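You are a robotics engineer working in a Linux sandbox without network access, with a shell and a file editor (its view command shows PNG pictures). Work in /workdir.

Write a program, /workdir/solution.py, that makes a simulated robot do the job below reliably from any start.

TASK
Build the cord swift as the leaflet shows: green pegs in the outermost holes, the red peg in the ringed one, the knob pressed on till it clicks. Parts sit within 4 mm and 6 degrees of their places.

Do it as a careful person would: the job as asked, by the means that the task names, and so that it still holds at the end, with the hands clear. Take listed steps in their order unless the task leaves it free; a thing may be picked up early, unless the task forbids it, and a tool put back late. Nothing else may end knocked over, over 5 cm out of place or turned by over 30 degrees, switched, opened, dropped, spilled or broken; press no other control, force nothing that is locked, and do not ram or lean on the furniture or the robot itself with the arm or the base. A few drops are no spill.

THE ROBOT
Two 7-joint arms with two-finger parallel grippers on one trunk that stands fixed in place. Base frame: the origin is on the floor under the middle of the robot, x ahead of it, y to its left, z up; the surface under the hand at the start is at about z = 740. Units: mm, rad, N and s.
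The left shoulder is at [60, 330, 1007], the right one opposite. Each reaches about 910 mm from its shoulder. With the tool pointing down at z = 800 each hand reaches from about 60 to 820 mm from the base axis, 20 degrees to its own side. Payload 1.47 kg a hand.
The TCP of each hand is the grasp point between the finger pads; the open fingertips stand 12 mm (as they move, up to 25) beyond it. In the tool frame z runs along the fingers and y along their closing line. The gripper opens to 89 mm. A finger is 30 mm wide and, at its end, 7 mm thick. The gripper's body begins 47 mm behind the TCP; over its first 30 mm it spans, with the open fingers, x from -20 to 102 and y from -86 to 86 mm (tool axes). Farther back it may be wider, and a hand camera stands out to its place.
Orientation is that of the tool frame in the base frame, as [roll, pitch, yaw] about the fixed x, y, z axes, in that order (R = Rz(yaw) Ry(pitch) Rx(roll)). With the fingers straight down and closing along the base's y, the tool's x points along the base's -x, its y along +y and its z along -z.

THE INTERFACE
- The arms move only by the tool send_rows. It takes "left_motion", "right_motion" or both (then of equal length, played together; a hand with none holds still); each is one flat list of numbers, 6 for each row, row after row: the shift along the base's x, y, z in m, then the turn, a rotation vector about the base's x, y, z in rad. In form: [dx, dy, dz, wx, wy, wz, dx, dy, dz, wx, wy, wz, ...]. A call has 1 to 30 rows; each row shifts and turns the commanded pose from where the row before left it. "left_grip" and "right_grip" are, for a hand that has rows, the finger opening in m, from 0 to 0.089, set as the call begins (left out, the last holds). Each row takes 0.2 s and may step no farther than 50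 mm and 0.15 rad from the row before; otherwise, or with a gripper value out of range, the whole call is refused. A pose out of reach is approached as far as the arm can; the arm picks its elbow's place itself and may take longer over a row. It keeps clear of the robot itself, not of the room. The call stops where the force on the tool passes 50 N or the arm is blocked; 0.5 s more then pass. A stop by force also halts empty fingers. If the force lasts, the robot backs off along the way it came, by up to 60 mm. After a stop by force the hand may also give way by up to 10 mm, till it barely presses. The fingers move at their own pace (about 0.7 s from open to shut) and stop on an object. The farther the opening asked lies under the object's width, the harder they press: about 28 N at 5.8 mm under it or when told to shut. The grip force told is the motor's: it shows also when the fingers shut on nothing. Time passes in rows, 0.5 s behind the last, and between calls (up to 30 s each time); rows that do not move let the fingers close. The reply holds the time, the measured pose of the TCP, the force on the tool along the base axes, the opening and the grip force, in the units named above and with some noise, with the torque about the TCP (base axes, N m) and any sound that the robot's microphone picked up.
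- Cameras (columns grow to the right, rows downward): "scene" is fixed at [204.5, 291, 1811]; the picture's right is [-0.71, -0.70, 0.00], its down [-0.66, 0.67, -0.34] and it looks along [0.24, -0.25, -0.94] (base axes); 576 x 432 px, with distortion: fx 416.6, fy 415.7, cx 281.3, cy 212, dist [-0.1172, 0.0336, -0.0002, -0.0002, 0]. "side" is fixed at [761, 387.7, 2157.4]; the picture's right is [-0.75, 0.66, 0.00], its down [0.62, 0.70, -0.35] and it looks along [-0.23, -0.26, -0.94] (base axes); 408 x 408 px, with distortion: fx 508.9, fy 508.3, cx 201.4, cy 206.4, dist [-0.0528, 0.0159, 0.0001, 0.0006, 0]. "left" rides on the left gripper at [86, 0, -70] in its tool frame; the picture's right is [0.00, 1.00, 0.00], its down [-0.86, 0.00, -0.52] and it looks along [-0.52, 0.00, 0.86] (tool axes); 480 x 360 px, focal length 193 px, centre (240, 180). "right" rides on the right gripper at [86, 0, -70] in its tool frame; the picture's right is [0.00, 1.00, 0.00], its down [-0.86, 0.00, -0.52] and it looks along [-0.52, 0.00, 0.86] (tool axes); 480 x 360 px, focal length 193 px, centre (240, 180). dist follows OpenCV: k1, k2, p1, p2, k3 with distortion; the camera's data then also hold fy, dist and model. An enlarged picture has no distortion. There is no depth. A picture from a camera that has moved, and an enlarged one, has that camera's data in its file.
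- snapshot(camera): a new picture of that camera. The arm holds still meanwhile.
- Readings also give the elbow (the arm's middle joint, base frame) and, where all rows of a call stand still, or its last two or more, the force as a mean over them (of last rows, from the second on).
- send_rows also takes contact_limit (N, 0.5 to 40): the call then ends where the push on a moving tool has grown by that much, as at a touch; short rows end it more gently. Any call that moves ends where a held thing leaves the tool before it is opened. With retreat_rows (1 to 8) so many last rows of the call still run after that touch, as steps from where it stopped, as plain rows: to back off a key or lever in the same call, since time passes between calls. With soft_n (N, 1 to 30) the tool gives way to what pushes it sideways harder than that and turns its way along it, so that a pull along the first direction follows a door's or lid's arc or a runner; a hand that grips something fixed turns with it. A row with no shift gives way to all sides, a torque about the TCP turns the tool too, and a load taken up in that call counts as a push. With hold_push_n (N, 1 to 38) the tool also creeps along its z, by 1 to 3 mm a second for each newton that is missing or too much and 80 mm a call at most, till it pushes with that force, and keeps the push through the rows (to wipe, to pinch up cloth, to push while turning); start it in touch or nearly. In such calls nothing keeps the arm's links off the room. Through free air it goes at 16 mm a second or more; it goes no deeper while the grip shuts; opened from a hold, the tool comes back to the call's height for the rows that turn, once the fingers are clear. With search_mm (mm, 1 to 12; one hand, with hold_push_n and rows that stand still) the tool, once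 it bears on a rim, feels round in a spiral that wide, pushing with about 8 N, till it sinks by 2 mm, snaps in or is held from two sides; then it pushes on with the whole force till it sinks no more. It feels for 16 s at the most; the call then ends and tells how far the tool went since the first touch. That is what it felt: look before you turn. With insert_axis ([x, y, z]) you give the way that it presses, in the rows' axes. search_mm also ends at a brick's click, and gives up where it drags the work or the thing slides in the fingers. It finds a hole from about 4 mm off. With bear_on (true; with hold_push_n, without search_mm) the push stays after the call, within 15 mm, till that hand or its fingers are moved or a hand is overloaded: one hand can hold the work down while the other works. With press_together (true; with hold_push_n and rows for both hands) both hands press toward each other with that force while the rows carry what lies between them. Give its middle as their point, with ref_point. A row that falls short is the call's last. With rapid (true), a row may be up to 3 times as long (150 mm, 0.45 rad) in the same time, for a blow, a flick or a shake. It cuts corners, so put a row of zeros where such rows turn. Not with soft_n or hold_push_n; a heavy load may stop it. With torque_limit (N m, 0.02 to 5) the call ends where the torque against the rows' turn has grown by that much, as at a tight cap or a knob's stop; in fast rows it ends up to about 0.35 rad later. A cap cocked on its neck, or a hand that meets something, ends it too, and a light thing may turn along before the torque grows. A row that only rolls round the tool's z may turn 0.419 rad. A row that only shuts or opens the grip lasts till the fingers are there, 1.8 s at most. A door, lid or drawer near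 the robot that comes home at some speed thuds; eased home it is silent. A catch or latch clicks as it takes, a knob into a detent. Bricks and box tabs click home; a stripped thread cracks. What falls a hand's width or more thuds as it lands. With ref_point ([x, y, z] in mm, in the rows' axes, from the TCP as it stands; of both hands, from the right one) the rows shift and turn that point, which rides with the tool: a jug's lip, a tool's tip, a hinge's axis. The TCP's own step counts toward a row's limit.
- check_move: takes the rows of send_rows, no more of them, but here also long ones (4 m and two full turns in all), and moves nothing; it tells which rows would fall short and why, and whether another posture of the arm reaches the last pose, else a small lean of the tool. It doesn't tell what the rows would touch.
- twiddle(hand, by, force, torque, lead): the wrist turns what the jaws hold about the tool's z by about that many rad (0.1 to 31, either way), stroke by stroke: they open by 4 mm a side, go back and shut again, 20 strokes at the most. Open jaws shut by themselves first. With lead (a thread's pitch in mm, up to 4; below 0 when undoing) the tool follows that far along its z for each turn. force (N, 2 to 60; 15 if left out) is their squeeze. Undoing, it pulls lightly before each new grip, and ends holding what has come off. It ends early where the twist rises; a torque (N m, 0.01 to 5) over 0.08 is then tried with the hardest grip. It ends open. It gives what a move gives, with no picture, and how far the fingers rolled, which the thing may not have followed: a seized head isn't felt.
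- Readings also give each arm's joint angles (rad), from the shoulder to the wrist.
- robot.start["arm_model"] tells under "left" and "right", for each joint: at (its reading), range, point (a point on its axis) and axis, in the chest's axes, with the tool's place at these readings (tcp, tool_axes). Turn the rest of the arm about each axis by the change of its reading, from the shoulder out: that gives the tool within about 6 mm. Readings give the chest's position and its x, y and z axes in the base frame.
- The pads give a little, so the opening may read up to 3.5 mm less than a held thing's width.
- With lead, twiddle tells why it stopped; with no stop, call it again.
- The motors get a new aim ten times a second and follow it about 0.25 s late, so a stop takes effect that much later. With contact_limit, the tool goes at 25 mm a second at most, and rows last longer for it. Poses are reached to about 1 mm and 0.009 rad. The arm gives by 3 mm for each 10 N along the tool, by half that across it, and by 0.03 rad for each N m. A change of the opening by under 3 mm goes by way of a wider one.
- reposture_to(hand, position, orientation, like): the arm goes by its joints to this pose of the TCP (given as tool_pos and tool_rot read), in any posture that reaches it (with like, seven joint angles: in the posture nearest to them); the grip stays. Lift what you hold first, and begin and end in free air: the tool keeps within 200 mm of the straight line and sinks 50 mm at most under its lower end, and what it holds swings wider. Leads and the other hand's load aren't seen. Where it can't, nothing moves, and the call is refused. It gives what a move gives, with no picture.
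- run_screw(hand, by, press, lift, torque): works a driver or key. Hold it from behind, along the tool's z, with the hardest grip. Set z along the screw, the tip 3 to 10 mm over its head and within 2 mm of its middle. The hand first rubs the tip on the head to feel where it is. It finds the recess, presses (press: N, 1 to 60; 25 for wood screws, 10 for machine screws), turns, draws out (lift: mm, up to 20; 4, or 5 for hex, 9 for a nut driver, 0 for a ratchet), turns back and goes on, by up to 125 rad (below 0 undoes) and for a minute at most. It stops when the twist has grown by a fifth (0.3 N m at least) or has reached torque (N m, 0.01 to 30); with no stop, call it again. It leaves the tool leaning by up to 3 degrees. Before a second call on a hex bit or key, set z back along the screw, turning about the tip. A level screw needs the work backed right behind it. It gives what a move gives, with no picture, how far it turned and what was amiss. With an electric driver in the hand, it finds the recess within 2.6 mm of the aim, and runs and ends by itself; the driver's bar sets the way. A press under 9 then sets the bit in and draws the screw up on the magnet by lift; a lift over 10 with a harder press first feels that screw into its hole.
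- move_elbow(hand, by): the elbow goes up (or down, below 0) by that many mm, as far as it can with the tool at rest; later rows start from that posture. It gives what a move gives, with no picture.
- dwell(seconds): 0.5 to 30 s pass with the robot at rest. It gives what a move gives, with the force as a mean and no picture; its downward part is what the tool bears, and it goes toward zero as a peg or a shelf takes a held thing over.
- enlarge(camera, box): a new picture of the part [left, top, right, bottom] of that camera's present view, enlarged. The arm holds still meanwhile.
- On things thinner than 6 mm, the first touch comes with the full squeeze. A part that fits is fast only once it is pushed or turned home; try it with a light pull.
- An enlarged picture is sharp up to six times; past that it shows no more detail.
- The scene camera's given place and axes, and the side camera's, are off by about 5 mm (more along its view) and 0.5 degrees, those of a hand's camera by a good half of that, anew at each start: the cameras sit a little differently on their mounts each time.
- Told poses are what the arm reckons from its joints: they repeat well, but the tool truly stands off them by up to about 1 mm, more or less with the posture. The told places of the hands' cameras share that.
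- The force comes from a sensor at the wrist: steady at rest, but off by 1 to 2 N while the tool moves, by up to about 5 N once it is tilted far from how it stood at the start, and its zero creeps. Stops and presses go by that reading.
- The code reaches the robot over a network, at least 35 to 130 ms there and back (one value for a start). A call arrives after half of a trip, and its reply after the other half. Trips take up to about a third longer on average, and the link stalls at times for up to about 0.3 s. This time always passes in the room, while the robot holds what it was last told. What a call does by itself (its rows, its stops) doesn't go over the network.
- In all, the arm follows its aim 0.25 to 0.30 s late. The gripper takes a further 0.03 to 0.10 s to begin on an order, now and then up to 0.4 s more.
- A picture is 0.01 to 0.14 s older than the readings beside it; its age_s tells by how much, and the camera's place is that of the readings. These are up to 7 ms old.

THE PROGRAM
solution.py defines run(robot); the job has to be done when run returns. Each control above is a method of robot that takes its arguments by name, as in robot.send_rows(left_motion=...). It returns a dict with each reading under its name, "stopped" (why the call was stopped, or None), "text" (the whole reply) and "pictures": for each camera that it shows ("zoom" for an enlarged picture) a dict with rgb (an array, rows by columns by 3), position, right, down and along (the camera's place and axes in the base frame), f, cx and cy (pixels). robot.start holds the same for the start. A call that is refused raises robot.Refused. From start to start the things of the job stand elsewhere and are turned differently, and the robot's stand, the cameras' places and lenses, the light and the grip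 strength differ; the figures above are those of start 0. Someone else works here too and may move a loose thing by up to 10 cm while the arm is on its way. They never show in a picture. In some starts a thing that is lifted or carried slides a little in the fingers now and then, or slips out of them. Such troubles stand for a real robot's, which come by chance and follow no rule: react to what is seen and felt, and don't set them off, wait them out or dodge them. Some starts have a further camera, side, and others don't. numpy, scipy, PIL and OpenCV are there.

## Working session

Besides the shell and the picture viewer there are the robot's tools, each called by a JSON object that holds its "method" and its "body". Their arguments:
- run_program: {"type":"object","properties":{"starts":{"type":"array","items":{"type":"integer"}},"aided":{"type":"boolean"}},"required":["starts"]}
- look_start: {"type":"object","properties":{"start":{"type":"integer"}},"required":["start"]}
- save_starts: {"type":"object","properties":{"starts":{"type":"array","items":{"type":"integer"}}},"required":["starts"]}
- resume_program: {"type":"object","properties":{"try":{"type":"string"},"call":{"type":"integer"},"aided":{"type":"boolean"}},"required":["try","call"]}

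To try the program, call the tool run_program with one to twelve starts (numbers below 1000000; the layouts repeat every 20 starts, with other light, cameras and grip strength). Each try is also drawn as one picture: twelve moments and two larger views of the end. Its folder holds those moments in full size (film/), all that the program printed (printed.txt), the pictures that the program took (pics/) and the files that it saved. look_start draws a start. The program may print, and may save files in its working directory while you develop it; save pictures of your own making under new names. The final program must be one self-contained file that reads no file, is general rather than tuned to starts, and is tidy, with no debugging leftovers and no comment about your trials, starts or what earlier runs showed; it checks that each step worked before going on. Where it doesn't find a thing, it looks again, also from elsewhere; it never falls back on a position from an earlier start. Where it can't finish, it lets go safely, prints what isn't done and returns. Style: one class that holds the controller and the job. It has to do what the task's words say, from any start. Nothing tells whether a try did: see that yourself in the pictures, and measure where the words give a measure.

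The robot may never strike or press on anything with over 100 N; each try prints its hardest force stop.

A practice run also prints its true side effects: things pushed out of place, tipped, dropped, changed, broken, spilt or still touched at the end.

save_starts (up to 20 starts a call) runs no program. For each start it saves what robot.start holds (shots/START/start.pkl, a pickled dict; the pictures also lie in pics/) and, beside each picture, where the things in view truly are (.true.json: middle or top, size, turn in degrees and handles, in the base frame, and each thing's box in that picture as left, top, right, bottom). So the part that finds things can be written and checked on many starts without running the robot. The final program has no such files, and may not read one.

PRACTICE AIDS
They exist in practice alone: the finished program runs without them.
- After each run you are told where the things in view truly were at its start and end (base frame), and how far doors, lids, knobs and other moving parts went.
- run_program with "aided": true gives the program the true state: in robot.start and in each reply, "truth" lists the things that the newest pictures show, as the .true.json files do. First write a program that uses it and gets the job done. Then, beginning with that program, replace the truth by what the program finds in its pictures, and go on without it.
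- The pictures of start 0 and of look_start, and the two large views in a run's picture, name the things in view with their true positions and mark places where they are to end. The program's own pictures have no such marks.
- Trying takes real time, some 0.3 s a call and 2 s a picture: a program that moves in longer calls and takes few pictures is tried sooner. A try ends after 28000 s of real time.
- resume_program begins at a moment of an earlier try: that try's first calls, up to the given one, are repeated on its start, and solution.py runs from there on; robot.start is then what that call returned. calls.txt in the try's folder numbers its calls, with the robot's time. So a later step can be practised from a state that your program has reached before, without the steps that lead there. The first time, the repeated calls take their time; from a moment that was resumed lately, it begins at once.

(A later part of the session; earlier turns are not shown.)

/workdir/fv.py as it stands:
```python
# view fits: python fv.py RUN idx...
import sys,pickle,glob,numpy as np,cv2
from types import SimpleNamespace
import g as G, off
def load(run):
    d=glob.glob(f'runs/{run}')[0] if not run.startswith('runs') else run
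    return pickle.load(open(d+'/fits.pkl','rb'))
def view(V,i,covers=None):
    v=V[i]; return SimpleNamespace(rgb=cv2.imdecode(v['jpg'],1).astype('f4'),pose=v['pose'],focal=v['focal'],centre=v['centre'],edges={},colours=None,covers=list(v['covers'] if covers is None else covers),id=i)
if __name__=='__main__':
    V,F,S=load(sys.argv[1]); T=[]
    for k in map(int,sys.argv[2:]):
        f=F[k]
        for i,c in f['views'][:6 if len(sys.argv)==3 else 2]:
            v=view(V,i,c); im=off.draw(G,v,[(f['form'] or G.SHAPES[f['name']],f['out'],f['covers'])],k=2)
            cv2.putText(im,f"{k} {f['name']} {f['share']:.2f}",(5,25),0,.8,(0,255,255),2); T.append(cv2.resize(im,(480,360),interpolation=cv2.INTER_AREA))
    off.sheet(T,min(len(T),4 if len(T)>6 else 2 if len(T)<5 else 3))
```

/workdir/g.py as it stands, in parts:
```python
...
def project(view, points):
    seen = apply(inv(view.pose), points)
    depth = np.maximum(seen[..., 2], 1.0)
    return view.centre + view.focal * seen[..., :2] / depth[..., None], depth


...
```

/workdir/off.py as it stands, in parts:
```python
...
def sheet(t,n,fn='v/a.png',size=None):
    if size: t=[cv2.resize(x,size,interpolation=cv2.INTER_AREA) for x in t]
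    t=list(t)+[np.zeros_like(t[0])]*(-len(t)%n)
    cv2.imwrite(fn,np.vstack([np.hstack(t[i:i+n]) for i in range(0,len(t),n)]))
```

{"method": "run_program", "body": {"starts": [308,309,310,311,312,313], "aided": true}}

```text
start 308: the program ran to its end; ended at 452 s after 259 calls; force stops 0; side effects: none; picture: runs/026_start308/film.png
truly, at the start (base frame, mm): pale swift foot middle [668.0, 14.0, 754.0], turned 54.0 degrees; dark swift foot middle [710.0, 278.0, 754.0], turned 4.0 degrees; white spacer middle [513.0, 239.0, 750.0], turned -50.0 degrees; pale swift arm middle [732.0, 417.0, 750.0], turned 15.0 degrees; dark swift arm middle [634.0, -226.0, 750.0], turned 0.0 degrees; long green peg middle [489.0, -289.0, 803.0], turned -90.0 degrees; long green peg middle [537.0, -290.0, 803.0], turned -90.0 degrees; long green peg middle [633.0, -290.0, 803.0], turned -90.0 degrees; long green peg middle [681.0, -290.0, 803.0], turned -90.0 degrees; short red peg middle [585.0, -290.0, 778.0], turned -90.0 degrees; brass collar middle [656.0, 178.0, 745.0], turned -156.0 degrees; steel axle middle [729.0, -290.0, 792.0], turned -90.0 degrees; yellow ball knob middle [816.0, -45.0, 754.0], turned -151.0 degrees; peg block middle [609.0, -290.0, 754.0], turned 0.0 degrees
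truly, at the end (base frame, mm): pale swift foot middle [668.0, 14.0, 754.0], turned 54.0 degrees; dark swift foot middle [710.0, 278.0, 754.0], turned 4.0 degrees; white spacer middle [513.0, 239.0, 750.0], turned -50.0 degrees; pale swift arm middle [732.0, 417.0, 750.0], turned 15.0 degrees; dark swift arm middle [634.0, -226.0, 750.0], turned 0.0 degrees; long green peg middle [489.0, -289.0, 803.0], turned -90.0 degrees; long green peg middle [537.0, -290.0, 803.0], turned -90.0 degrees; long green peg middle [633.0, -290.0, 803.0], turned -90.0 degrees; long green peg middle [681.0, -290.0, 803.0], turned -90.0 degrees; short red peg middle [585.0, -290.0, 778.0], turned -90.0 degrees; brass collar middle [656.0, 178.0, 745.0], turned -156.0 degrees; steel axle middle [729.0, -290.0, 792.0], turned -90.0 degrees; yellow ball knob middle [585.0, 105.0, 753.0], turned -88.0 degrees

start 309: the program ran to its end; ended at 324 s after 193 calls; force stops 0; side effects: none; picture: runs/026_start309/film.png
truly, at the start (base frame, mm): pale swift foot middle [570.0, -126.0, 754.0], turned -162.0 degrees; dark swift foot middle [652.0, 261.0, 754.0], turned -6.0 degrees; white spacer middle [634.0, 48.0, 750.0], turned -66.0 degrees; pale swift arm middle [525.0, 393.0, 750.0], turned -15.0 degrees; dark swift arm middle [580.0, -233.0, 750.0], turned 3.0 degrees; long green peg middle [462.0, -310.0, 803.0], turned -108.0 degrees; long green peg middle [508.0, -325.0, 803.0], turned -108.0 degrees; long green peg middle [599.0, -355.0, 803.0], turned -108.0 degrees; long green peg middle [644.0, -370.0, 803.0], turned -108.0 degrees; short red peg middle [553.0, -340.0, 778.0], turned -108.0 degrees; brass collar middle [561.0, 89.0, 745.0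], turned -77.0 degrees; steel axle middle [690.0, -385.0, 792.0], turned -108.0 degrees; yellow ball knob middle [418.0, 60.0, 754.0], turned 80.0 degrees; peg block middle [576.0, -347.0, 754.0], turned -18.0 degrees
truly, at the end (base frame, mm): pale swift foot middle [570.0, -126.0, 754.0], turned -162.0 degrees; dark swift foot middle [652.0, 261.0, 754.0], turned -6.0 degrees; white spacer middle [634.0, 48.0, 750.0], turned -66.0 degrees; pale swift arm middle [525.0, 393.0, 750.0], turned -15.0 degrees; dark swift arm middle [580.0, -233.0, 750.0], turned 3.0 degrees; long green peg middle [462.0, -310.0, 803.0], turned -108.0 degrees; long green peg middle [508.0, -325.0, 803.0], turned -108.0 degrees; long green peg middle [599.0, -355.0, 803.0], turned -108.0 degrees; long green peg middle [644.0, -370.0, 803.0], turned -108.0 degrees; short red peg middle [553.0, -340.0, 778.0], turned -108.0 degrees; brass collar middle [561.0, 89.0, 745.0], turned -77.0 degrees; steel axle middle [690.0, -385.0, 792.0], turned -108.0 degrees; yellow ball knob middle [448.0, 44.0, 753.0], turned -110.0 degrees

start 310: the program ran to its end; ended at 331 s after 196 calls; force stops 0; side effects: none; picture: runs/026_start310/film.png
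truly, at the start (base frame, mm): pale swift foot middle [486.0, 182.0, 754.0], turned 177.0 degrees; dark swift foot middle [518.0, 303.0, 754.0], turned -14.0 degrees; white spacer middle [312.0, 264.0, 750.0], turned -74.0 degrees; pale swift arm middle [487.0, 495.0, 750.0], turned 141.0 degrees; dark swift arm middle [569.0, -23.0, 750.0], turned -127.0 degrees; long green peg middle [285.0, -238.0, 803.0], turned -87.0 degrees; long green peg middle [333.0, -235.0, 803.0], turned -87.0 degrees; long green peg middle [429.0, -231.0, 803.0], turned -87.0 degrees; long green peg middle [477.0, -229.0, 803.0], turned -87.0 degrees; short red peg middle [381.0, -233.0, 778.0], turned -87.0 degrees; brass collar middle [379.0, -113.0, 745.0], turned -122.0 degrees; steel axle middle [525.0, -226.0, 792.0], turned -87.0 degrees; yellow ball knob middle [423.0, -351.0, 754.0], turned 145.0 degrees; peg block middle [405.0, -232.0, 754.0], turned 3.0 degrees; cord swift leaflet middle [811.0, 128.0, 873.0], turned -90.0 degrees
truly, at the end (base frame, mm): pale swift foot middle [486.0, 182.0, 754.0], turned 177.0 degrees; dark swift foot middle [518.0, 303.0, 754.0], turned -14.0 degrees; white spacer middle [312.0, 264.0, 750.0], turned -74.0 degrees; pale swift arm middle [487.0, 495.0, 750.0], turned 141.0 degrees; dark swift arm middle [569.0, -23.0, 750.0], turned -127.0 degrees; long green peg middle [285.0, -238.0, 803.0], turned -87.0 degrees; long green peg middle [333.0, -235.0, 803.0], turned -87.0 degrees; long green peg middle [429.0, -231.0, 803.0], turned -87.0 degrees; long green peg middle [477.0, -229.0, 803.0], turned -87.0 degrees; short red peg middle [381.0, -233.0, 778.0], turned -87.0 degrees; brass collar middle [379.0, -113.0, 745.0], turned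 -122.0 degrees; steel axle middle [525.0, -226.0, 792.0], turned -87.0 degrees; yellow ball knob middle [479.0, -334.0, 753.0], turned -24.0 degrees; battery pack middle [600.0, -670.0, 1148.0], turned -90.0 degrees; battery charger middle [587.0, -670.0, 1103.0], turned -90.0 degrees

start 311: the program ran to its end; ended at 329 s after 196 calls; force stops 0; side effects: none; picture: runs/026_start311/film.png
truly, at the start (base frame, mm): pale swift foot middle [567.0, 178.0, 754.0], turned 173.0 degrees; dark swift foot middle [612.0, 301.0, 754.0], turned 2.0 degrees; white spacer middle [581.0, 28.0, 750.0], turned 69.0 degrees; pale swift arm middle [577.0, 395.0, 750.0], turned 4.0 degrees; dark swift arm middle [658.0, -130.0, 750.0], turned -21.0 degrees; long green peg middle [468.0, -314.0, 803.0], turned -76.0 degrees; long green peg middle [514.0, -303.0, 803.0], turned -76.0 degrees; long green peg middle [608.0, -279.0, 803.0], turned -76.0 degrees; long green peg middle [654.0, -267.0, 803.0], turned -76.0 degrees; short red peg middle [561.0, -291.0, 778.0], turned -76.0 degrees; brass collar middle [486.0, 19.0, 745.0], turned 143.0 degrees; steel axle middle [701.0, -256.0, 792.0], turned -76.0 degrees; yellow ball knob middle [697.0, 11.0, 754.0], turned 36.0 degrees; battery charger middle [737.0, -720.0, 1103.0], turned -90.0 degrees; battery pack middle [750.0, -720.0, 1148.0], turned -90.0 degrees; left unit top drawer middle [703.0, -965.0, 936.0], slid to 0.0 (shut 0.0, open 420.0)
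truly, at the end (base frame, mm): pale swift foot middle [567.0, 178.0, 754.0], turned 173.0 degrees; dark swift foot middle [612.0, 301.0, 754.0], turned 2.0 degrees; white spacer middle [581.0, 28.0, 750.0], turned 69.0 degrees; pale swift arm middle [577.0, 395.0, 750.0], turned 4.0 degrees; dark swift arm middle [658.0, -130.0, 750.0], turned -21.0 degrees; long green peg middle [468.0, -314.0, 803.0], turned -76.0 degrees; long green peg middle [514.0, -303.0, 803.0], turned -76.0 degrees; long green peg middle [608.0, -279.0, 803.0], turned -76.0 degrees; long green peg middle [654.0, -267.0, 803.0], turned -76.0 degrees; short red peg middle [561.0, -291.0, 778.0], turned -76.0 degrees; brass collar middle [486.0, 19.0, 745.0], turned 143.0 degrees; steel axle middle [701.0, -256.0, 792.0], turned -76.0 degrees; yellow ball knob middle [574.0, -166.0, 754.0], turned -92.0 degrees
truly, parts that move: left unit top drawer slides from 0 (shut) to 420 (open) mm: 0 at the start, 0 to 0 on the way, 0 at the end

start 312: the program ran to its end; ended at 324 s after 195 calls; force stops 0; side effects: none; picture: runs/026_start312/film.png
truly, at the start (base frame, mm): pale swift foot middle [522.0, 152.0, 754.0], turned 92.0 degrees; dark swift foot middle [610.0, 330.0, 754.0], turned 0.0 degrees; white spacer middle [417.0, 89.0, 750.0], turned -102.0 degrees; pale swift arm middle [610.0, 458.0, 750.0], turned 1.0 degrees; dark swift arm middle [581.0, -135.0, 750.0], turned 175.0 degrees; long green peg middle [554.0, -222.0, 803.0], turned -100.0 degrees; long green peg middle [602.0, -230.0, 803.0], turned -100.0 degrees; long green peg middle [696.0, -247.0, 803.0], turned -100.0 degrees; long green peg middle [743.0, -256.0, 803.0], turned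 -100.0 degrees; short red peg middle [649.0, -239.0, 778.0], turned -100.0 degrees; brass collar middle [629.0, 34.0, 745.0], turned 20.0 degrees; steel axle middle [790.0, -264.0, 792.0], turned -100.0 degrees; yellow ball knob middle [755.0, 74.0, 754.0], turned 109.0 degrees; battery charger middle [737.0, -670.0, 1103.0], turned -90.0 degrees; battery pack middle [750.0, -670.0, 1148.0], turned -90.0 degrees
truly, at the end (base frame, mm): pale swift foot middle [522.0, 152.0, 754.0], turned 92.0 degrees; dark swift foot middle [610.0, 330.0, 754.0], turned 0.0 degrees; white spacer middle [417.0, 89.0, 750.0], turned -102.0 degrees; pale swift arm middle [610.0, 458.0, 750.0], turned 1.0 degrees; dark swift arm middle [581.0, -135.0, 750.0], turned 175.0 degrees; long green peg middle [554.0, -222.0, 803.0], turned -100.0 degrees; long green peg middle [602.0, -230.0, 803.0], turned -100.0 degrees; long green peg middle [696.0, -247.0, 803.0], turned -100.0 degrees; long green peg middle [743.0, -256.0, 803.0], turned -100.0 degrees; short red peg middle [649.0, -239.0, 778.0], turned -100.0 degrees; brass collar middle [629.0, 34.0, 745.0], turned 20.0 degrees; steel axle middle [790.0, -264.0, 792.0], turned -100.0 degrees; yellow ball knob middle [623.0, 179.0, 753.0], turned 34.0 degrees

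start 313: the program ran to its end; ended at 436 s after 266 calls; force stops 0; side effects: none; picture: runs/026_start313/film.png
truly, at the start (base frame, mm): pale swift foot middle [513.0, 204.0, 754.0], turned 93.0 degrees; dark swift foot middle [400.0, 237.0, 754.0], turned -88.0 degrees; white spacer middle [592.0, 196.0, 750.0], turned -148.0 degrees; pale swift arm middle [571.0, 453.0, 750.0], turned -13.0 degrees; dark swift arm middle [565.0, -140.0, 750.0], turned -5.0 degrees; long green peg middle [556.0, -247.0, 803.0], turned -88.0 degrees; long green peg middle [604.0, -246.0, 803.0], turned -88.0 degrees; long green peg middle [700.0, -244.0, 803.0], turned -88.0 degrees; long green peg middle [748.0, -242.0, 803.0], turned -88.0 degrees; short red peg middle [652.0, -245.0, 778.0], turned -88.0 degrees; brass collar middle [717.0, 213.0, 745.0], turned -122.0 degrees; steel axle middle [796.0, -241.0, 792.0], turned -88.0 degrees; yellow ball knob middle [467.0, -30.0, 754.0], turned 128.0 degrees; battery charger middle [687.0, -670.0, 1103.0], turned -90.0 degrees; left unit top drawer middle [653.0, -915.0, 936.0], slid to 0.0 (shut 0.0, open 420.0)
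truly, at the end (base frame, mm): pale swift foot middle [513.0, 204.0, 754.0], turned 93.0 degrees; dark swift foot middle [400.0, 237.0, 754.0], turned -88.0 degrees; white spacer middle [592.0, 196.0, 750.0], turned -148.0 degrees; pale swift arm middle [571.0, 453.0, 750.0], turned -13.0 degrees; dark swift arm middle [565.0, -140.0, 750.0], turned -5.0 degrees; long green peg middle [556.0, -247.0, 803.0], turned -88.0 degrees; long green peg middle [604.0, -246.0, 803.0], turned -88.0 degrees; long green peg middle [700.0, -244.0, 803.0], turned -88.0 degrees; long green peg middle [748.0, -242.0, 803.0], turned -88.0 degrees; short red peg middle [652.0, -245.0, 778.0], turned -88.0 degrees; brass collar middle [717.0, 213.0, 745.0], turned -122.0 degrees; steel axle middle [796.0, -241.0, 792.0], turned -88.0 degrees; yellow ball knob middle [403.0, -265.0, 754.0], turned -2.0 degrees
truly, parts that move: left unit top drawer slides from 0 (shut) to 420 (open) mm: 0 at the start, 0 to 0 on the way, 0 at the end
```

```bash
cd /workdir; for s in 308 309; do echo == $s; grep -v "fit#\|hunt\|TEXT" runs/026_start$s/log.txt | cut -c1-150 | head -60; done
```

```text
== 308
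SURVEY #18
  missing []
WIND knob 1.0700256722326456
TAKE knob #36 t=53.2 l p=[ 369.8  314.6 1220.3] F=[ 0.3 -0.3  0. ] w=88.8 cost 7.5 tilt 0.80 yaw -0.00 open 45.0 at [-13.   0.  28.]
    truth yellow ball knob [816.0, -45.0, 754.0] -151.0 0 [740.0, 767.0]
   #43 t=96.8 l p=[803.5 -47.5 769.1] F=[-0.9 -0.1  4.7] w=31.6  e=[-0.1 -1.4  1. ]  
LEAVE knob #43 ()
    truth yellow ball knob [578.0, 117.0, 787.0] -160.0 61 [761.0, 812.0]
   #51 t=108.3 l p=[583.2 112.2 788.3] F=[ 0.4  0.1 -0.7] w=31.6 {'contact_limit': 3.5} e=[-0.05 -0.86  0.38]  
   #54 t=111.7 l p=[583.7 112.7 775.9] F=[ 0.7 -0.4  0.4] w=31.6 {'contact_limit': 3.5} e=[ 0.45 -0.36  2.98] STOP row 2  
    truth yellow ball knob [577.0, 116.0, 757.0] -158.0 61 [731.0, 783.0]
WOUND knob 16 1 [ 0.76 -0.44  0.48] [576. 117. 756.]
    truth yellow ball knob [577.0, 116.0, 757.0] -158.0 61 [731.0, 783.0]
    truth yellow ball knob [577.0, 116.0, 757.0] -158.0 61 [731.0, 783.0]
    truth yellow ball knob [577.0, 116.0, 757.0] -158.0 61 [731.0, 783.0]
    truth yellow ball knob [577.0, 116.0, 757.0] -158.0 61 [731.0, 783.0]
    truth yellow ball knob [577.0, 116.0, 757.0] -158.0 61 [731.0, 783.0]
    truth yellow ball knob [577.0, 116.0, 757.0] -158.0 61 [731.0, 783.0]
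    truth yellow ball knob [577.0, 116.0, 757.0] -158.0 61 [731.0, 783.0]
    truth yellow ball knob [577.0, 116.0, 757.0] -158.0 61 [731.0, 783.0]
SEARCH knob #76 snap 1
    truth yellow ball knob [577.0, 116.0, 757.0] -158.0 61 [731.0, 783.0]
    truth yellow ball knob [577.0, 116.0, 757.0] -158.0 61 [731.0, 783.0]
    truth yellow ball knob [577.0, 116.0, 757.0] -158.0 61 [731.0, 783.0]
    truth yellow ball knob [577.0, 116.0, 757.0] -158.0 61 [731.0, 783.0]
    truth yellow ball knob [577.0, 116.0, 757.0] -158.0 61 [731.0, 783.0]
    truth yellow ball knob [577.0, 116.0, 757.0] -158.0 61 [731.0, 783.0]
    truth yellow ball knob [577.0, 116.0, 757.0] -158.0 61 [731.0, 783.0]
    truth yellow ball knob [577.0, 116.0, 757.0] -158.0 61 [731.0, 783.0]
    presence knob 0.84 829
    truth yellow ball knob [577.0, 116.0, 757.0] -158.0 61 [731.0, 783.0]
  FOUND knob [574.74 115.41 755.96] [-0.07  0.84  0.54] 57
WIND knob 1.8280562468400041
TAKE knob #102 t=166.5 r p=[ 370.3 -314.3 1219.4] F=[ 0.  -0.3  0. ] w=88.8 cost 6.3 tilt -0.25 yaw 2.62 open 45.0 at [-17.   0.  15.]
    truth yellow ball knob [577.0, 116.0, 757.0] -158.0 61 [731.0, 783.0]
   #109 t=209.5 r p=[572.5 118.2 773.8] F=[-0.2  0.   0.2] w=31.3  e=[0.  0.1 0.1]  
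LEAVE knob #109 ()
    truth yellow ball knob [577.0, 117.0, 787.0] -130.0 104 [763.0, 812.0]
   #115 t=217.9 r p=[581.3 107.2 781.3] F=[-0.3  0.   0.1] w=31.3 {'contact_limit': 3.5} e=[-0.23 -0.67 -0.76]  
   #118 t=221.4 r p=[581.4 108.  770.6] F=[0.  0.3 0.4] w=31.3 {'contact_limit': 3.5} e=[-0.13  0.13  3.54] STOP row 2  
    truth yellow ball knob [585.0, 105.0, 753.0] -88.0 159 [733.0, 773.0]
WOUND knob 44 2 [ 0.48 -0.84 -0.25] [576. 117. 756.]
    truth yellow ball knob [585.0, 105.0, 753.0] -88.0 159 [733.0, 773.0]
    truth yellow ball knob [585.0, 105.0, 753.0] -88.0 159 [733.0, 773.0]
    truth yellow ball knob [585.0, 105.0, 753.0] -88.0 159 [733.0, 773.0]
    truth yellow ball knob [585.0, 105.0, 753.0] -88.0 159 [733.0, 773.0]
    truth yellow ball knob [585.0, 105.0, 753.0] -88.0 159 [733.0, 773.0]
    truth yellow ball knob [585.0, 105.0, 753.0] -88.0 159 [733.0, 773.0]
    truth yellow ball knob [585.0, 105.0, 753.0] -88.0 159 [733.0, 773.0]
    truth yellow ball knob [585.0, 105.0, 753.0] -88.0 159 [733.0, 773.0]
SEARCH knob #140 snap 2
    truth yellow ball knob [585.0, 105.0, 753.0] -88.0 159 [733.0, 773.0]
    truth yellow ball knob [585.0, 105.0, 753.0] -88.0 159 [733.0, 773.0]
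    truth yellow ball knob [585.0, 105.0, 753.0] -88.0 159 [733.0, 773.0]
    truth yellow ball knob [585.0, 105.0, 753.0] -88.0 159 [733.0, 773.0]
    truth yellow ball knob [585.0, 105.0, 753.0] -88.0 159 [733.0, 773.0]
    truth yellow ball knob [585.0, 105.0, 753.0] -88.0 159 [733.0, 773.0]
    truth yellow ball knob [585.0, 105.0, 753.0] -88.0 159 [733.0, 773.0]
    truth yellow ball knob [585.0, 105.0, 753.0] -88.0 159 [733.0, 773.0]
    presence knob 0.9 829
== 309
   #10 t=15.8 r p=[ 380.4 -263.4 1080.3] F=[-0.3  0.   0.2] w=88.9  e=[-0.2 -0.2  0.3]  ELBOW -172 [43.0, -509.0, 1244.0]
SURVEY #18
  missing []
WIND knob 1.0685548819551187
TAKE knob #36 t=51.6 r p=[ 370.7 -314.2 1219.1] F=[ 0.  -0.1  0.1] w=88.9 cost 6.2 tilt -0.50 yaw 0.26 open 45.0 at [ 8.  2. 31.]
    truth yellow ball knob [418.0, 60.0, 754.0] 80.0 0 [740.0, 767.0]
   #43 t=92.0 r p=[424.5  62.3 771.9] F=[-0.1  0.2  0. ] w=31.6  e=[-0.3 -0.2 -0.3]  
LEAVE knob #43 ()
    truth yellow ball knob [417.0, 70.0, 789.0] -163.0 62 [764.0, 814.0]
   #49 t=101.7 r p=[424.9  58.8 782.3] F=[-0.4 -0.4  0. ] w=31.6 {'contact_limit': 3.5} e=[ 0.37 -0.71 -0.27]  
   #52 t=104.5 r p=[424.4  59.6 771.4] F=[-0.1 -0.5  0.3] w=31.6 {'contact_limit': 3.5} e=[-0.13  0.09  3.83] STOP row 2  
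    truth yellow ball knob [448.0, 44.0, 753.0] -110.0 133 [731.0, 775.0]
WOUND knob 16 1 [ 0.44 -0.76  0.48] [417.  72. 756.]
    truth yellow ball knob [448.0, 44.0, 753.0] -110.0 133 [731.0, 775.0]
    truth yellow ball knob [448.0, 44.0, 753.0] -110.0 133 [731.0, 775.0]
    truth yellow ball knob [448.0, 44.0, 753.0] -110.0 133 [731.0, 775.0]
    truth yellow ball knob [448.0, 44.0, 753.0] -110.0 133 [731.0, 775.0]
    truth yellow ball knob [448.0, 44.0, 753.0] -110.0 133 [731.0, 775.0]
    truth yellow ball knob [448.0, 44.0, 753.0] -110.0 133 [731.0, 775.0]
    truth yellow ball knob [448.0, 44.0, 753.0] -110.0 133 [731.0, 775.0]
    truth yellow ball knob [448.0, 44.0, 753.0] -110.0 133 [731.0, 775.0]
SEARCH knob #74 snap 1
    truth yellow ball knob [448.0, 44.0, 753.0] -110.0 133 [731.0, 775.0]
    truth yellow ball knob [448.0, 44.0, 753.0] -110.0 133 [731.0, 775.0]
    truth yellow ball knob [448.0, 44.0, 753.0] -110.0 133 [731.0, 775.0]
    truth yellow ball knob [448.0, 44.0, 753.0] -110.0 133 [731.0, 775.0]
    truth yellow ball knob [448.0, 44.0, 753.0] -110.0 133 [731.0, 775.0]
    truth yellow ball knob [448.0, 44.0, 753.0] -110.0 133 [731.0, 775.0]
    truth yellow ball knob [448.0, 44.0, 753.0] -110.0 133 [731.0, 775.0]
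    truth yellow ball knob [448.0, 44.0, 753.0] -110.0 133 [731.0, 775.0]
    presence knob 0.92 829
    truth yellow ball knob [448.0, 44.0, 753.0] -110.0 133 [731.0, 775.0]
  FOUND knob [450.06  44.45 755.98] [-0.4  -0.61  0.68] 47
WIND knob 1.7291735558441756
TAKE knob #100 t=153.2 r p=[ 370.1 -315.4 1220.1] F=[0.3 0.  0.3] w=88.5 cost 5.0 tilt 0.00 yaw 2.09 open 45.0 at [-15.   0.  19.]
    truth yellow ball knob [448.0, 44.0, 753.0] -110.0 133 [731.0, 775.0]
EXC Traceback (most recent call last):
  File "solution.py", line 1661, in run
    try: wind(n,angles); right(n)
         ~~~~^^^^^^^^^^
  File "solution.py", line 1646, in wind
    B.grab(n,g); P=spot@g.leave@inv(g.take); B.leave(P); B.truths(n)
    ~~~~~~^^^^^
  File "solution.py", line 1590, in grab
    r=super().grab(n,g)
  File "solution.py", line 1273, in grab
    raise RuntimeError(f"the {name} is not where it was")
RuntimeError: the knob is not where it was

SURVEY #105
SEARCH knob #123 snap 2
    presence knob 0.89 829
    truth yellow ball knob [448.0, 44.0, 753.0] -110.0 133 [731.0, 775.0]
  FOUND knob [450.05  44.39 755.96] [-0.5  -0.02  0.86] 30
  missing []
EXC Traceback (most recent call last):
  File "solution.py", line 1661, in run
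    try: wind(n,angles); right(n)
         ~~~~^^^^^^^^^^
  File "solution.py", line 1643, in wind
```

```bash
cd /workdir && for s in 308 310 311 312 313; do echo == $s; grep  "truth\|WOUND\|FOUND\|Error\|RIGHT\|STOP" runs/026_start$s/log.txt | sed 's/ t=[0-9.]*//; s/{.*}//; s/truth yellow ball knob/ T/; s/  */ /g' | uniq | cut -c1-120 | head -30; done
```

```text
== 308
 T [816.0, -45.0, 754.0] -151.0 0 [740.0, 767.0]
 T [578.0, 117.0, 787.0] -160.0 61 [761.0, 812.0]
 #54 l p=[583.7 112.7 775.9] F=[ 0.7 -0.4 0.4] w=31.6 e=[ 0.45 -0.36 2.98] STOP row 2 
 T [577.0, 116.0, 757.0] -158.0 61 [731.0, 783.0]
WOUND knob 16 1 [ 0.76 -0.44 0.48] [576. 117. 756.]
 T [577.0, 116.0, 757.0] -158.0 61 [731.0, 783.0]
 FOUND knob [574.74 115.41 755.96] [-0.07 0.84 0.54] 57
 T [577.0, 116.0, 757.0] -158.0 61 [731.0, 783.0]
 T [577.0, 117.0, 787.0] -130.0 104 [763.0, 812.0]
 #118 r p=[581.4 108. 770.6] F=[0. 0.3 0.4] w=31.3 e=[-0.13 0.13 3.54] STOP row 2 
 T [585.0, 105.0, 753.0] -88.0 159 [733.0, 773.0]
WOUND knob 44 2 [ 0.48 -0.84 -0.25] [576. 117. 756.]
 T [585.0, 105.0, 753.0] -88.0 159 [733.0, 773.0]
 FOUND knob [584.37 103.88 755.96] [-0.09 0.86 0.51] 60
 T [585.0, 105.0, 753.0] -88.0 159 [733.0, 773.0]
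 B.grab(n,g); P=spot@g.leave@inv(g.take); B.leave(P); B.truths(n)
 raise RuntimeError(f"the is not where it was")
RuntimeError: the knob is not where it was
 T [585.0, 105.0, 753.0] -88.0 159 [733.0, 773.0]
 FOUND knob [584.17 103.92 755.95] [-0.59 0.41 0.7 ] 46
ValueError: matmul: Input operand 0 does not have enough dimensions (has 0, gufunc core with signature (n?,k),(k,m?)->(n
 T [585.0, 105.0, 753.0] -88.0 159 [733.0, 773.0]
 FOUND knob [584.58 103.58 756. ] [-0.48 0.75 0.46] 62
== 310
 T [423.0, -351.0, 754.0] 145.0 0 [740.0, 767.0]
 T [437.0, -342.0, 787.0] -161.0 59 [764.0, 810.0]
 #54 r p=[ 449.7 -342. 776.5] F=[ 0.4 -0.2 0.5] w=31.5 e=[1.08 0.16 0.85] STOP row 2 
 T [479.0, -334.0, 753.0] -24.0 133 [731.0, 775.0]
WOUND knob 16 1 [0.86 0. 0.52] [ 435. -342. 756.]
 T [479.0, -334.0, 753.0] -24.0 133 [731.0, 775.0]
 FOUND knob [ 479.63 -331.88 755.96] [-0.72 -0.15 0.68] 47
 T [479.0, -334.0, 753.0] -24.0 133 [731.0, 775.0]
 B.grab(n,g); P=spot@g.leave@inv(g.take); B.leave(P); B.truths(n)
 raise RuntimeError(f"the is not where it was")
RuntimeError: the knob is not where it was
 T [479.0, -334.0, 753.0] -24.0 133 [731.0, 775.0]
 FOUND knob [ 479.72 -331.41 755.96] [ 0.41 -0.55 0.73] 43
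ValueError: matmul: Input operand 0 does not have enough dimensions (has 0, gufunc core with signature (n?,k),(k,m?)->(n
 T [479.0, -334.0, 753.0] -24.0 133 [731.0, 775.0]
 FOUND knob [ 479.54 -331.45 756. ] [-0.65 -0.21 0.72] 44
== 311
 T [697.0, 11.0, 754.0] 36.0 0 [740.0, 767.0]
 T [559.0, -177.0, 787.0] 2.0 59 [761.0, 814.0]
 #55 r p=[ 564.2 -170.2 773.3] F=[ 0.1 0.1 -0.3] w=31.5 e=[-0.34 0.01 1.79] STOP row 2 
 T [574.0, -166.0, 754.0] -92.0 118 [730.0, 778.0]
WOUND knob 16 1 [0.43 0.74 0.52] [ 558. -180. 756.]
 T [574.0, -166.0, 754.0] -92.0 118 [730.0, 778.0]
 FOUND knob [ 576.36 -167.9 751. ] [ 0. -0. 1.] 0
 T [574.0, -166.0, 754.0] -92.0 118 [730.0, 778.0]
 B.grab(n,g); P=spot@g.leave@inv(g.take); B.leave(P); B.truths(n)
 raise RuntimeError(f"the is not where it was")
RuntimeError: the knob is not where it was
 T [574.0, -166.0, 754.0] -92.0 118 [730.0, 778.0]
 FOUND knob [ 576.23 -167.98 751. ] [ 0. -0. 1.] 0
ValueError: matmul: Input operand 0 does not have enough dimensions (has 0, gufunc core with signature (n?,k),(k,m?)->(n
 T [574.0, -166.0, 754.0] -92.0 118 [730.0, 778.0]
 FOUND knob [ 576.29 -167.95 751. ] [ 0. -0. 1.] 0
== 312
 T [755.0, 74.0, 754.0] 109.0 0 [740.0, 767.0]
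 T [619.0, 200.0, 786.0] 26.0 66 [764.0, 809.0]
 #54 l p=[623.2 190.5 773.2] F=[ 0.2 -0.4 0. ] w=31.1 e=[-0.14 -0.35 2.83] STOP row 2 
 T [623.0, 179.0, 753.0] 34.0 134 [729.0, 778.0]
WOUND knob 16 1 [ 0.46 -0.79 0.4 ] [618. 201. 756.]
 T [623.0, 179.0, 753.0] 34.0 134 [729.0, 778.0]
 FOUND knob [622.08 179.84 755.98] [-0.48 0.55 0.68] 47
 T [623.0, 179.0, 753.0] 34.0 134 [729.0, 778.0]
 B.grab(n,g); P=spot@g.leave@inv(g.take); B.leave(P); B.truths(n)
 raise RuntimeError(f"the is not where it was")
RuntimeError: the knob is not where it was
 T [623.0, 179.0, 753.0] 34.0 134 [729.0, 778.0]
 FOUND knob [621.81 179.97 755.96] [0.43 0.46 0.78] 39
ValueError: matmul: Input operand 0 does not have enough dimensions (has 0, gufunc core with signature (n?,k),(k,m?)->(n
 T [623.0, 179.0, 753.0] 34.0 134 [729.0, 778.0]
 FOUND knob [621.88 179.91 755.96] [-0.49 0.56 0.67] 48
== 313
 T [467.0, -30.0, 754.0] 128.0 0 [740.0, 767.0]
 T [445.0, -221.0, 787.0] 76.0 60 [765.0, 809.0]
 #56 l p=[ 444.1 -204.6 770.6] F=[-0.4 0.7 0.5] w=31.6 e=[-0.51 -0.07 4.16] STOP row 2 ELBOW 166 [316.0, 259.0, 1140.0]
 T [443.0, -220.0, 757.0] 70.0 61 [734.0, 780.0]
WOUND knob 16 1 [-0. 0.87 0.49] [ 445.3 -222.3 756. ]
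 T [443.0, -220.0, 757.0] 70.0 61 [734.0, 780.0]
 FOUND knob [ 444.91 -221.63 755.96] [-0.07 0.83 0.56] 56
 T [443.0, -220.0, 757.0] 70.0 61 [734.0, 780.0]
 T [445.0, -220.0, 785.0] -59.0 111 [762.0, 807.0]
 #120 r p=[ 444.7 -212.7 770.8] F=[-0.2 -0.1 0.6] w=31.6 e=[0.09 0.8 3.17] STOP row 2 
 T [443.0, -218.0, 754.0] -61.0 118 [730.0, 778.0]
WOUND knob 44 2 [-0.01 0.93 -0.36] [ 445.3 -222.3 756. ]
 T [443.0, -218.0, 754.0] -61.0 118 [730.0, 778.0]
 FOUND knob [ 445.62 -218.97 756. ] [-0.95 0.21 -0.24] 104
 T [443.0, -218.0, 754.0] -61.0 118 [730.0, 778.0]
 B.grab(n,g); P=spot@g.leave@inv(g.take); B.leave(P); B.truths(n)
 raise RuntimeError(f"the has slipped out of the fingers")
RuntimeError: the knob has slipped out of the fingers
 #177 r p=[ 445.1 -217.7 840.2] F=[-0.1 0. 2.1] w=0.0 e=[ 0.9 0.3 -119.8] STOP row 2 (right hand): the held thing left t
 T [403.0, -265.0, 754.0] -2.0 0 [740.0, 767.0]
 FOUND knob [ 404.31 -264.05 751. ] [0. 0. 1.] 0
ValueError: matmul: Input operand 0 does not have enough dimensions (has 0, gufunc core with signature (n?,k),(k,m?)->(n
 T [403.0, -265.0, 754.0] -2.0 0 [740.0, 767.0]
 FOUND knob [ 404.18 -264.04 751. ] [-0. 0. 1.] 0
```

```bash
cd /workdir && cat > q12.py <<'E'
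import fv,sys,numpy as np,off,cv2
from g import *
T=[]
for a in sys.argv[1:]:
    run,k=a.split(':'); V,F,S=fv.load(run); s=S[int(k)]
    for i in [i for i in range(s['view'],min(len(V),s['view']+16)) if V[i]['focal']>200][:8]:
        t=[t for t in V[i]['truth'] or [] if 'knob' in t['name']]
        if t: c=np.array(t[0]['centre'],float); tl=t[0]['tilt']
        v=fv.view(V,i); u=project(v,c[None])[0][0]
        im=cv2.resize(cv2.getRectSubPix(v.rgb[:,:,::-1].astype('u1'),(90,90),tuple(map(float,u))),(180,180),interpolation=cv2.INTER_CUBIC); cv2.putText(im,str(tl),(3,18),0,.6,(0,0,255),2); T.append(im)
off.sheet(T,8)
E
python q12.py 026_start308:1 026_start308:2 026_start309:1 026_start310:1 026_start311:1 026_start312:1
```

```text
(no output)
```

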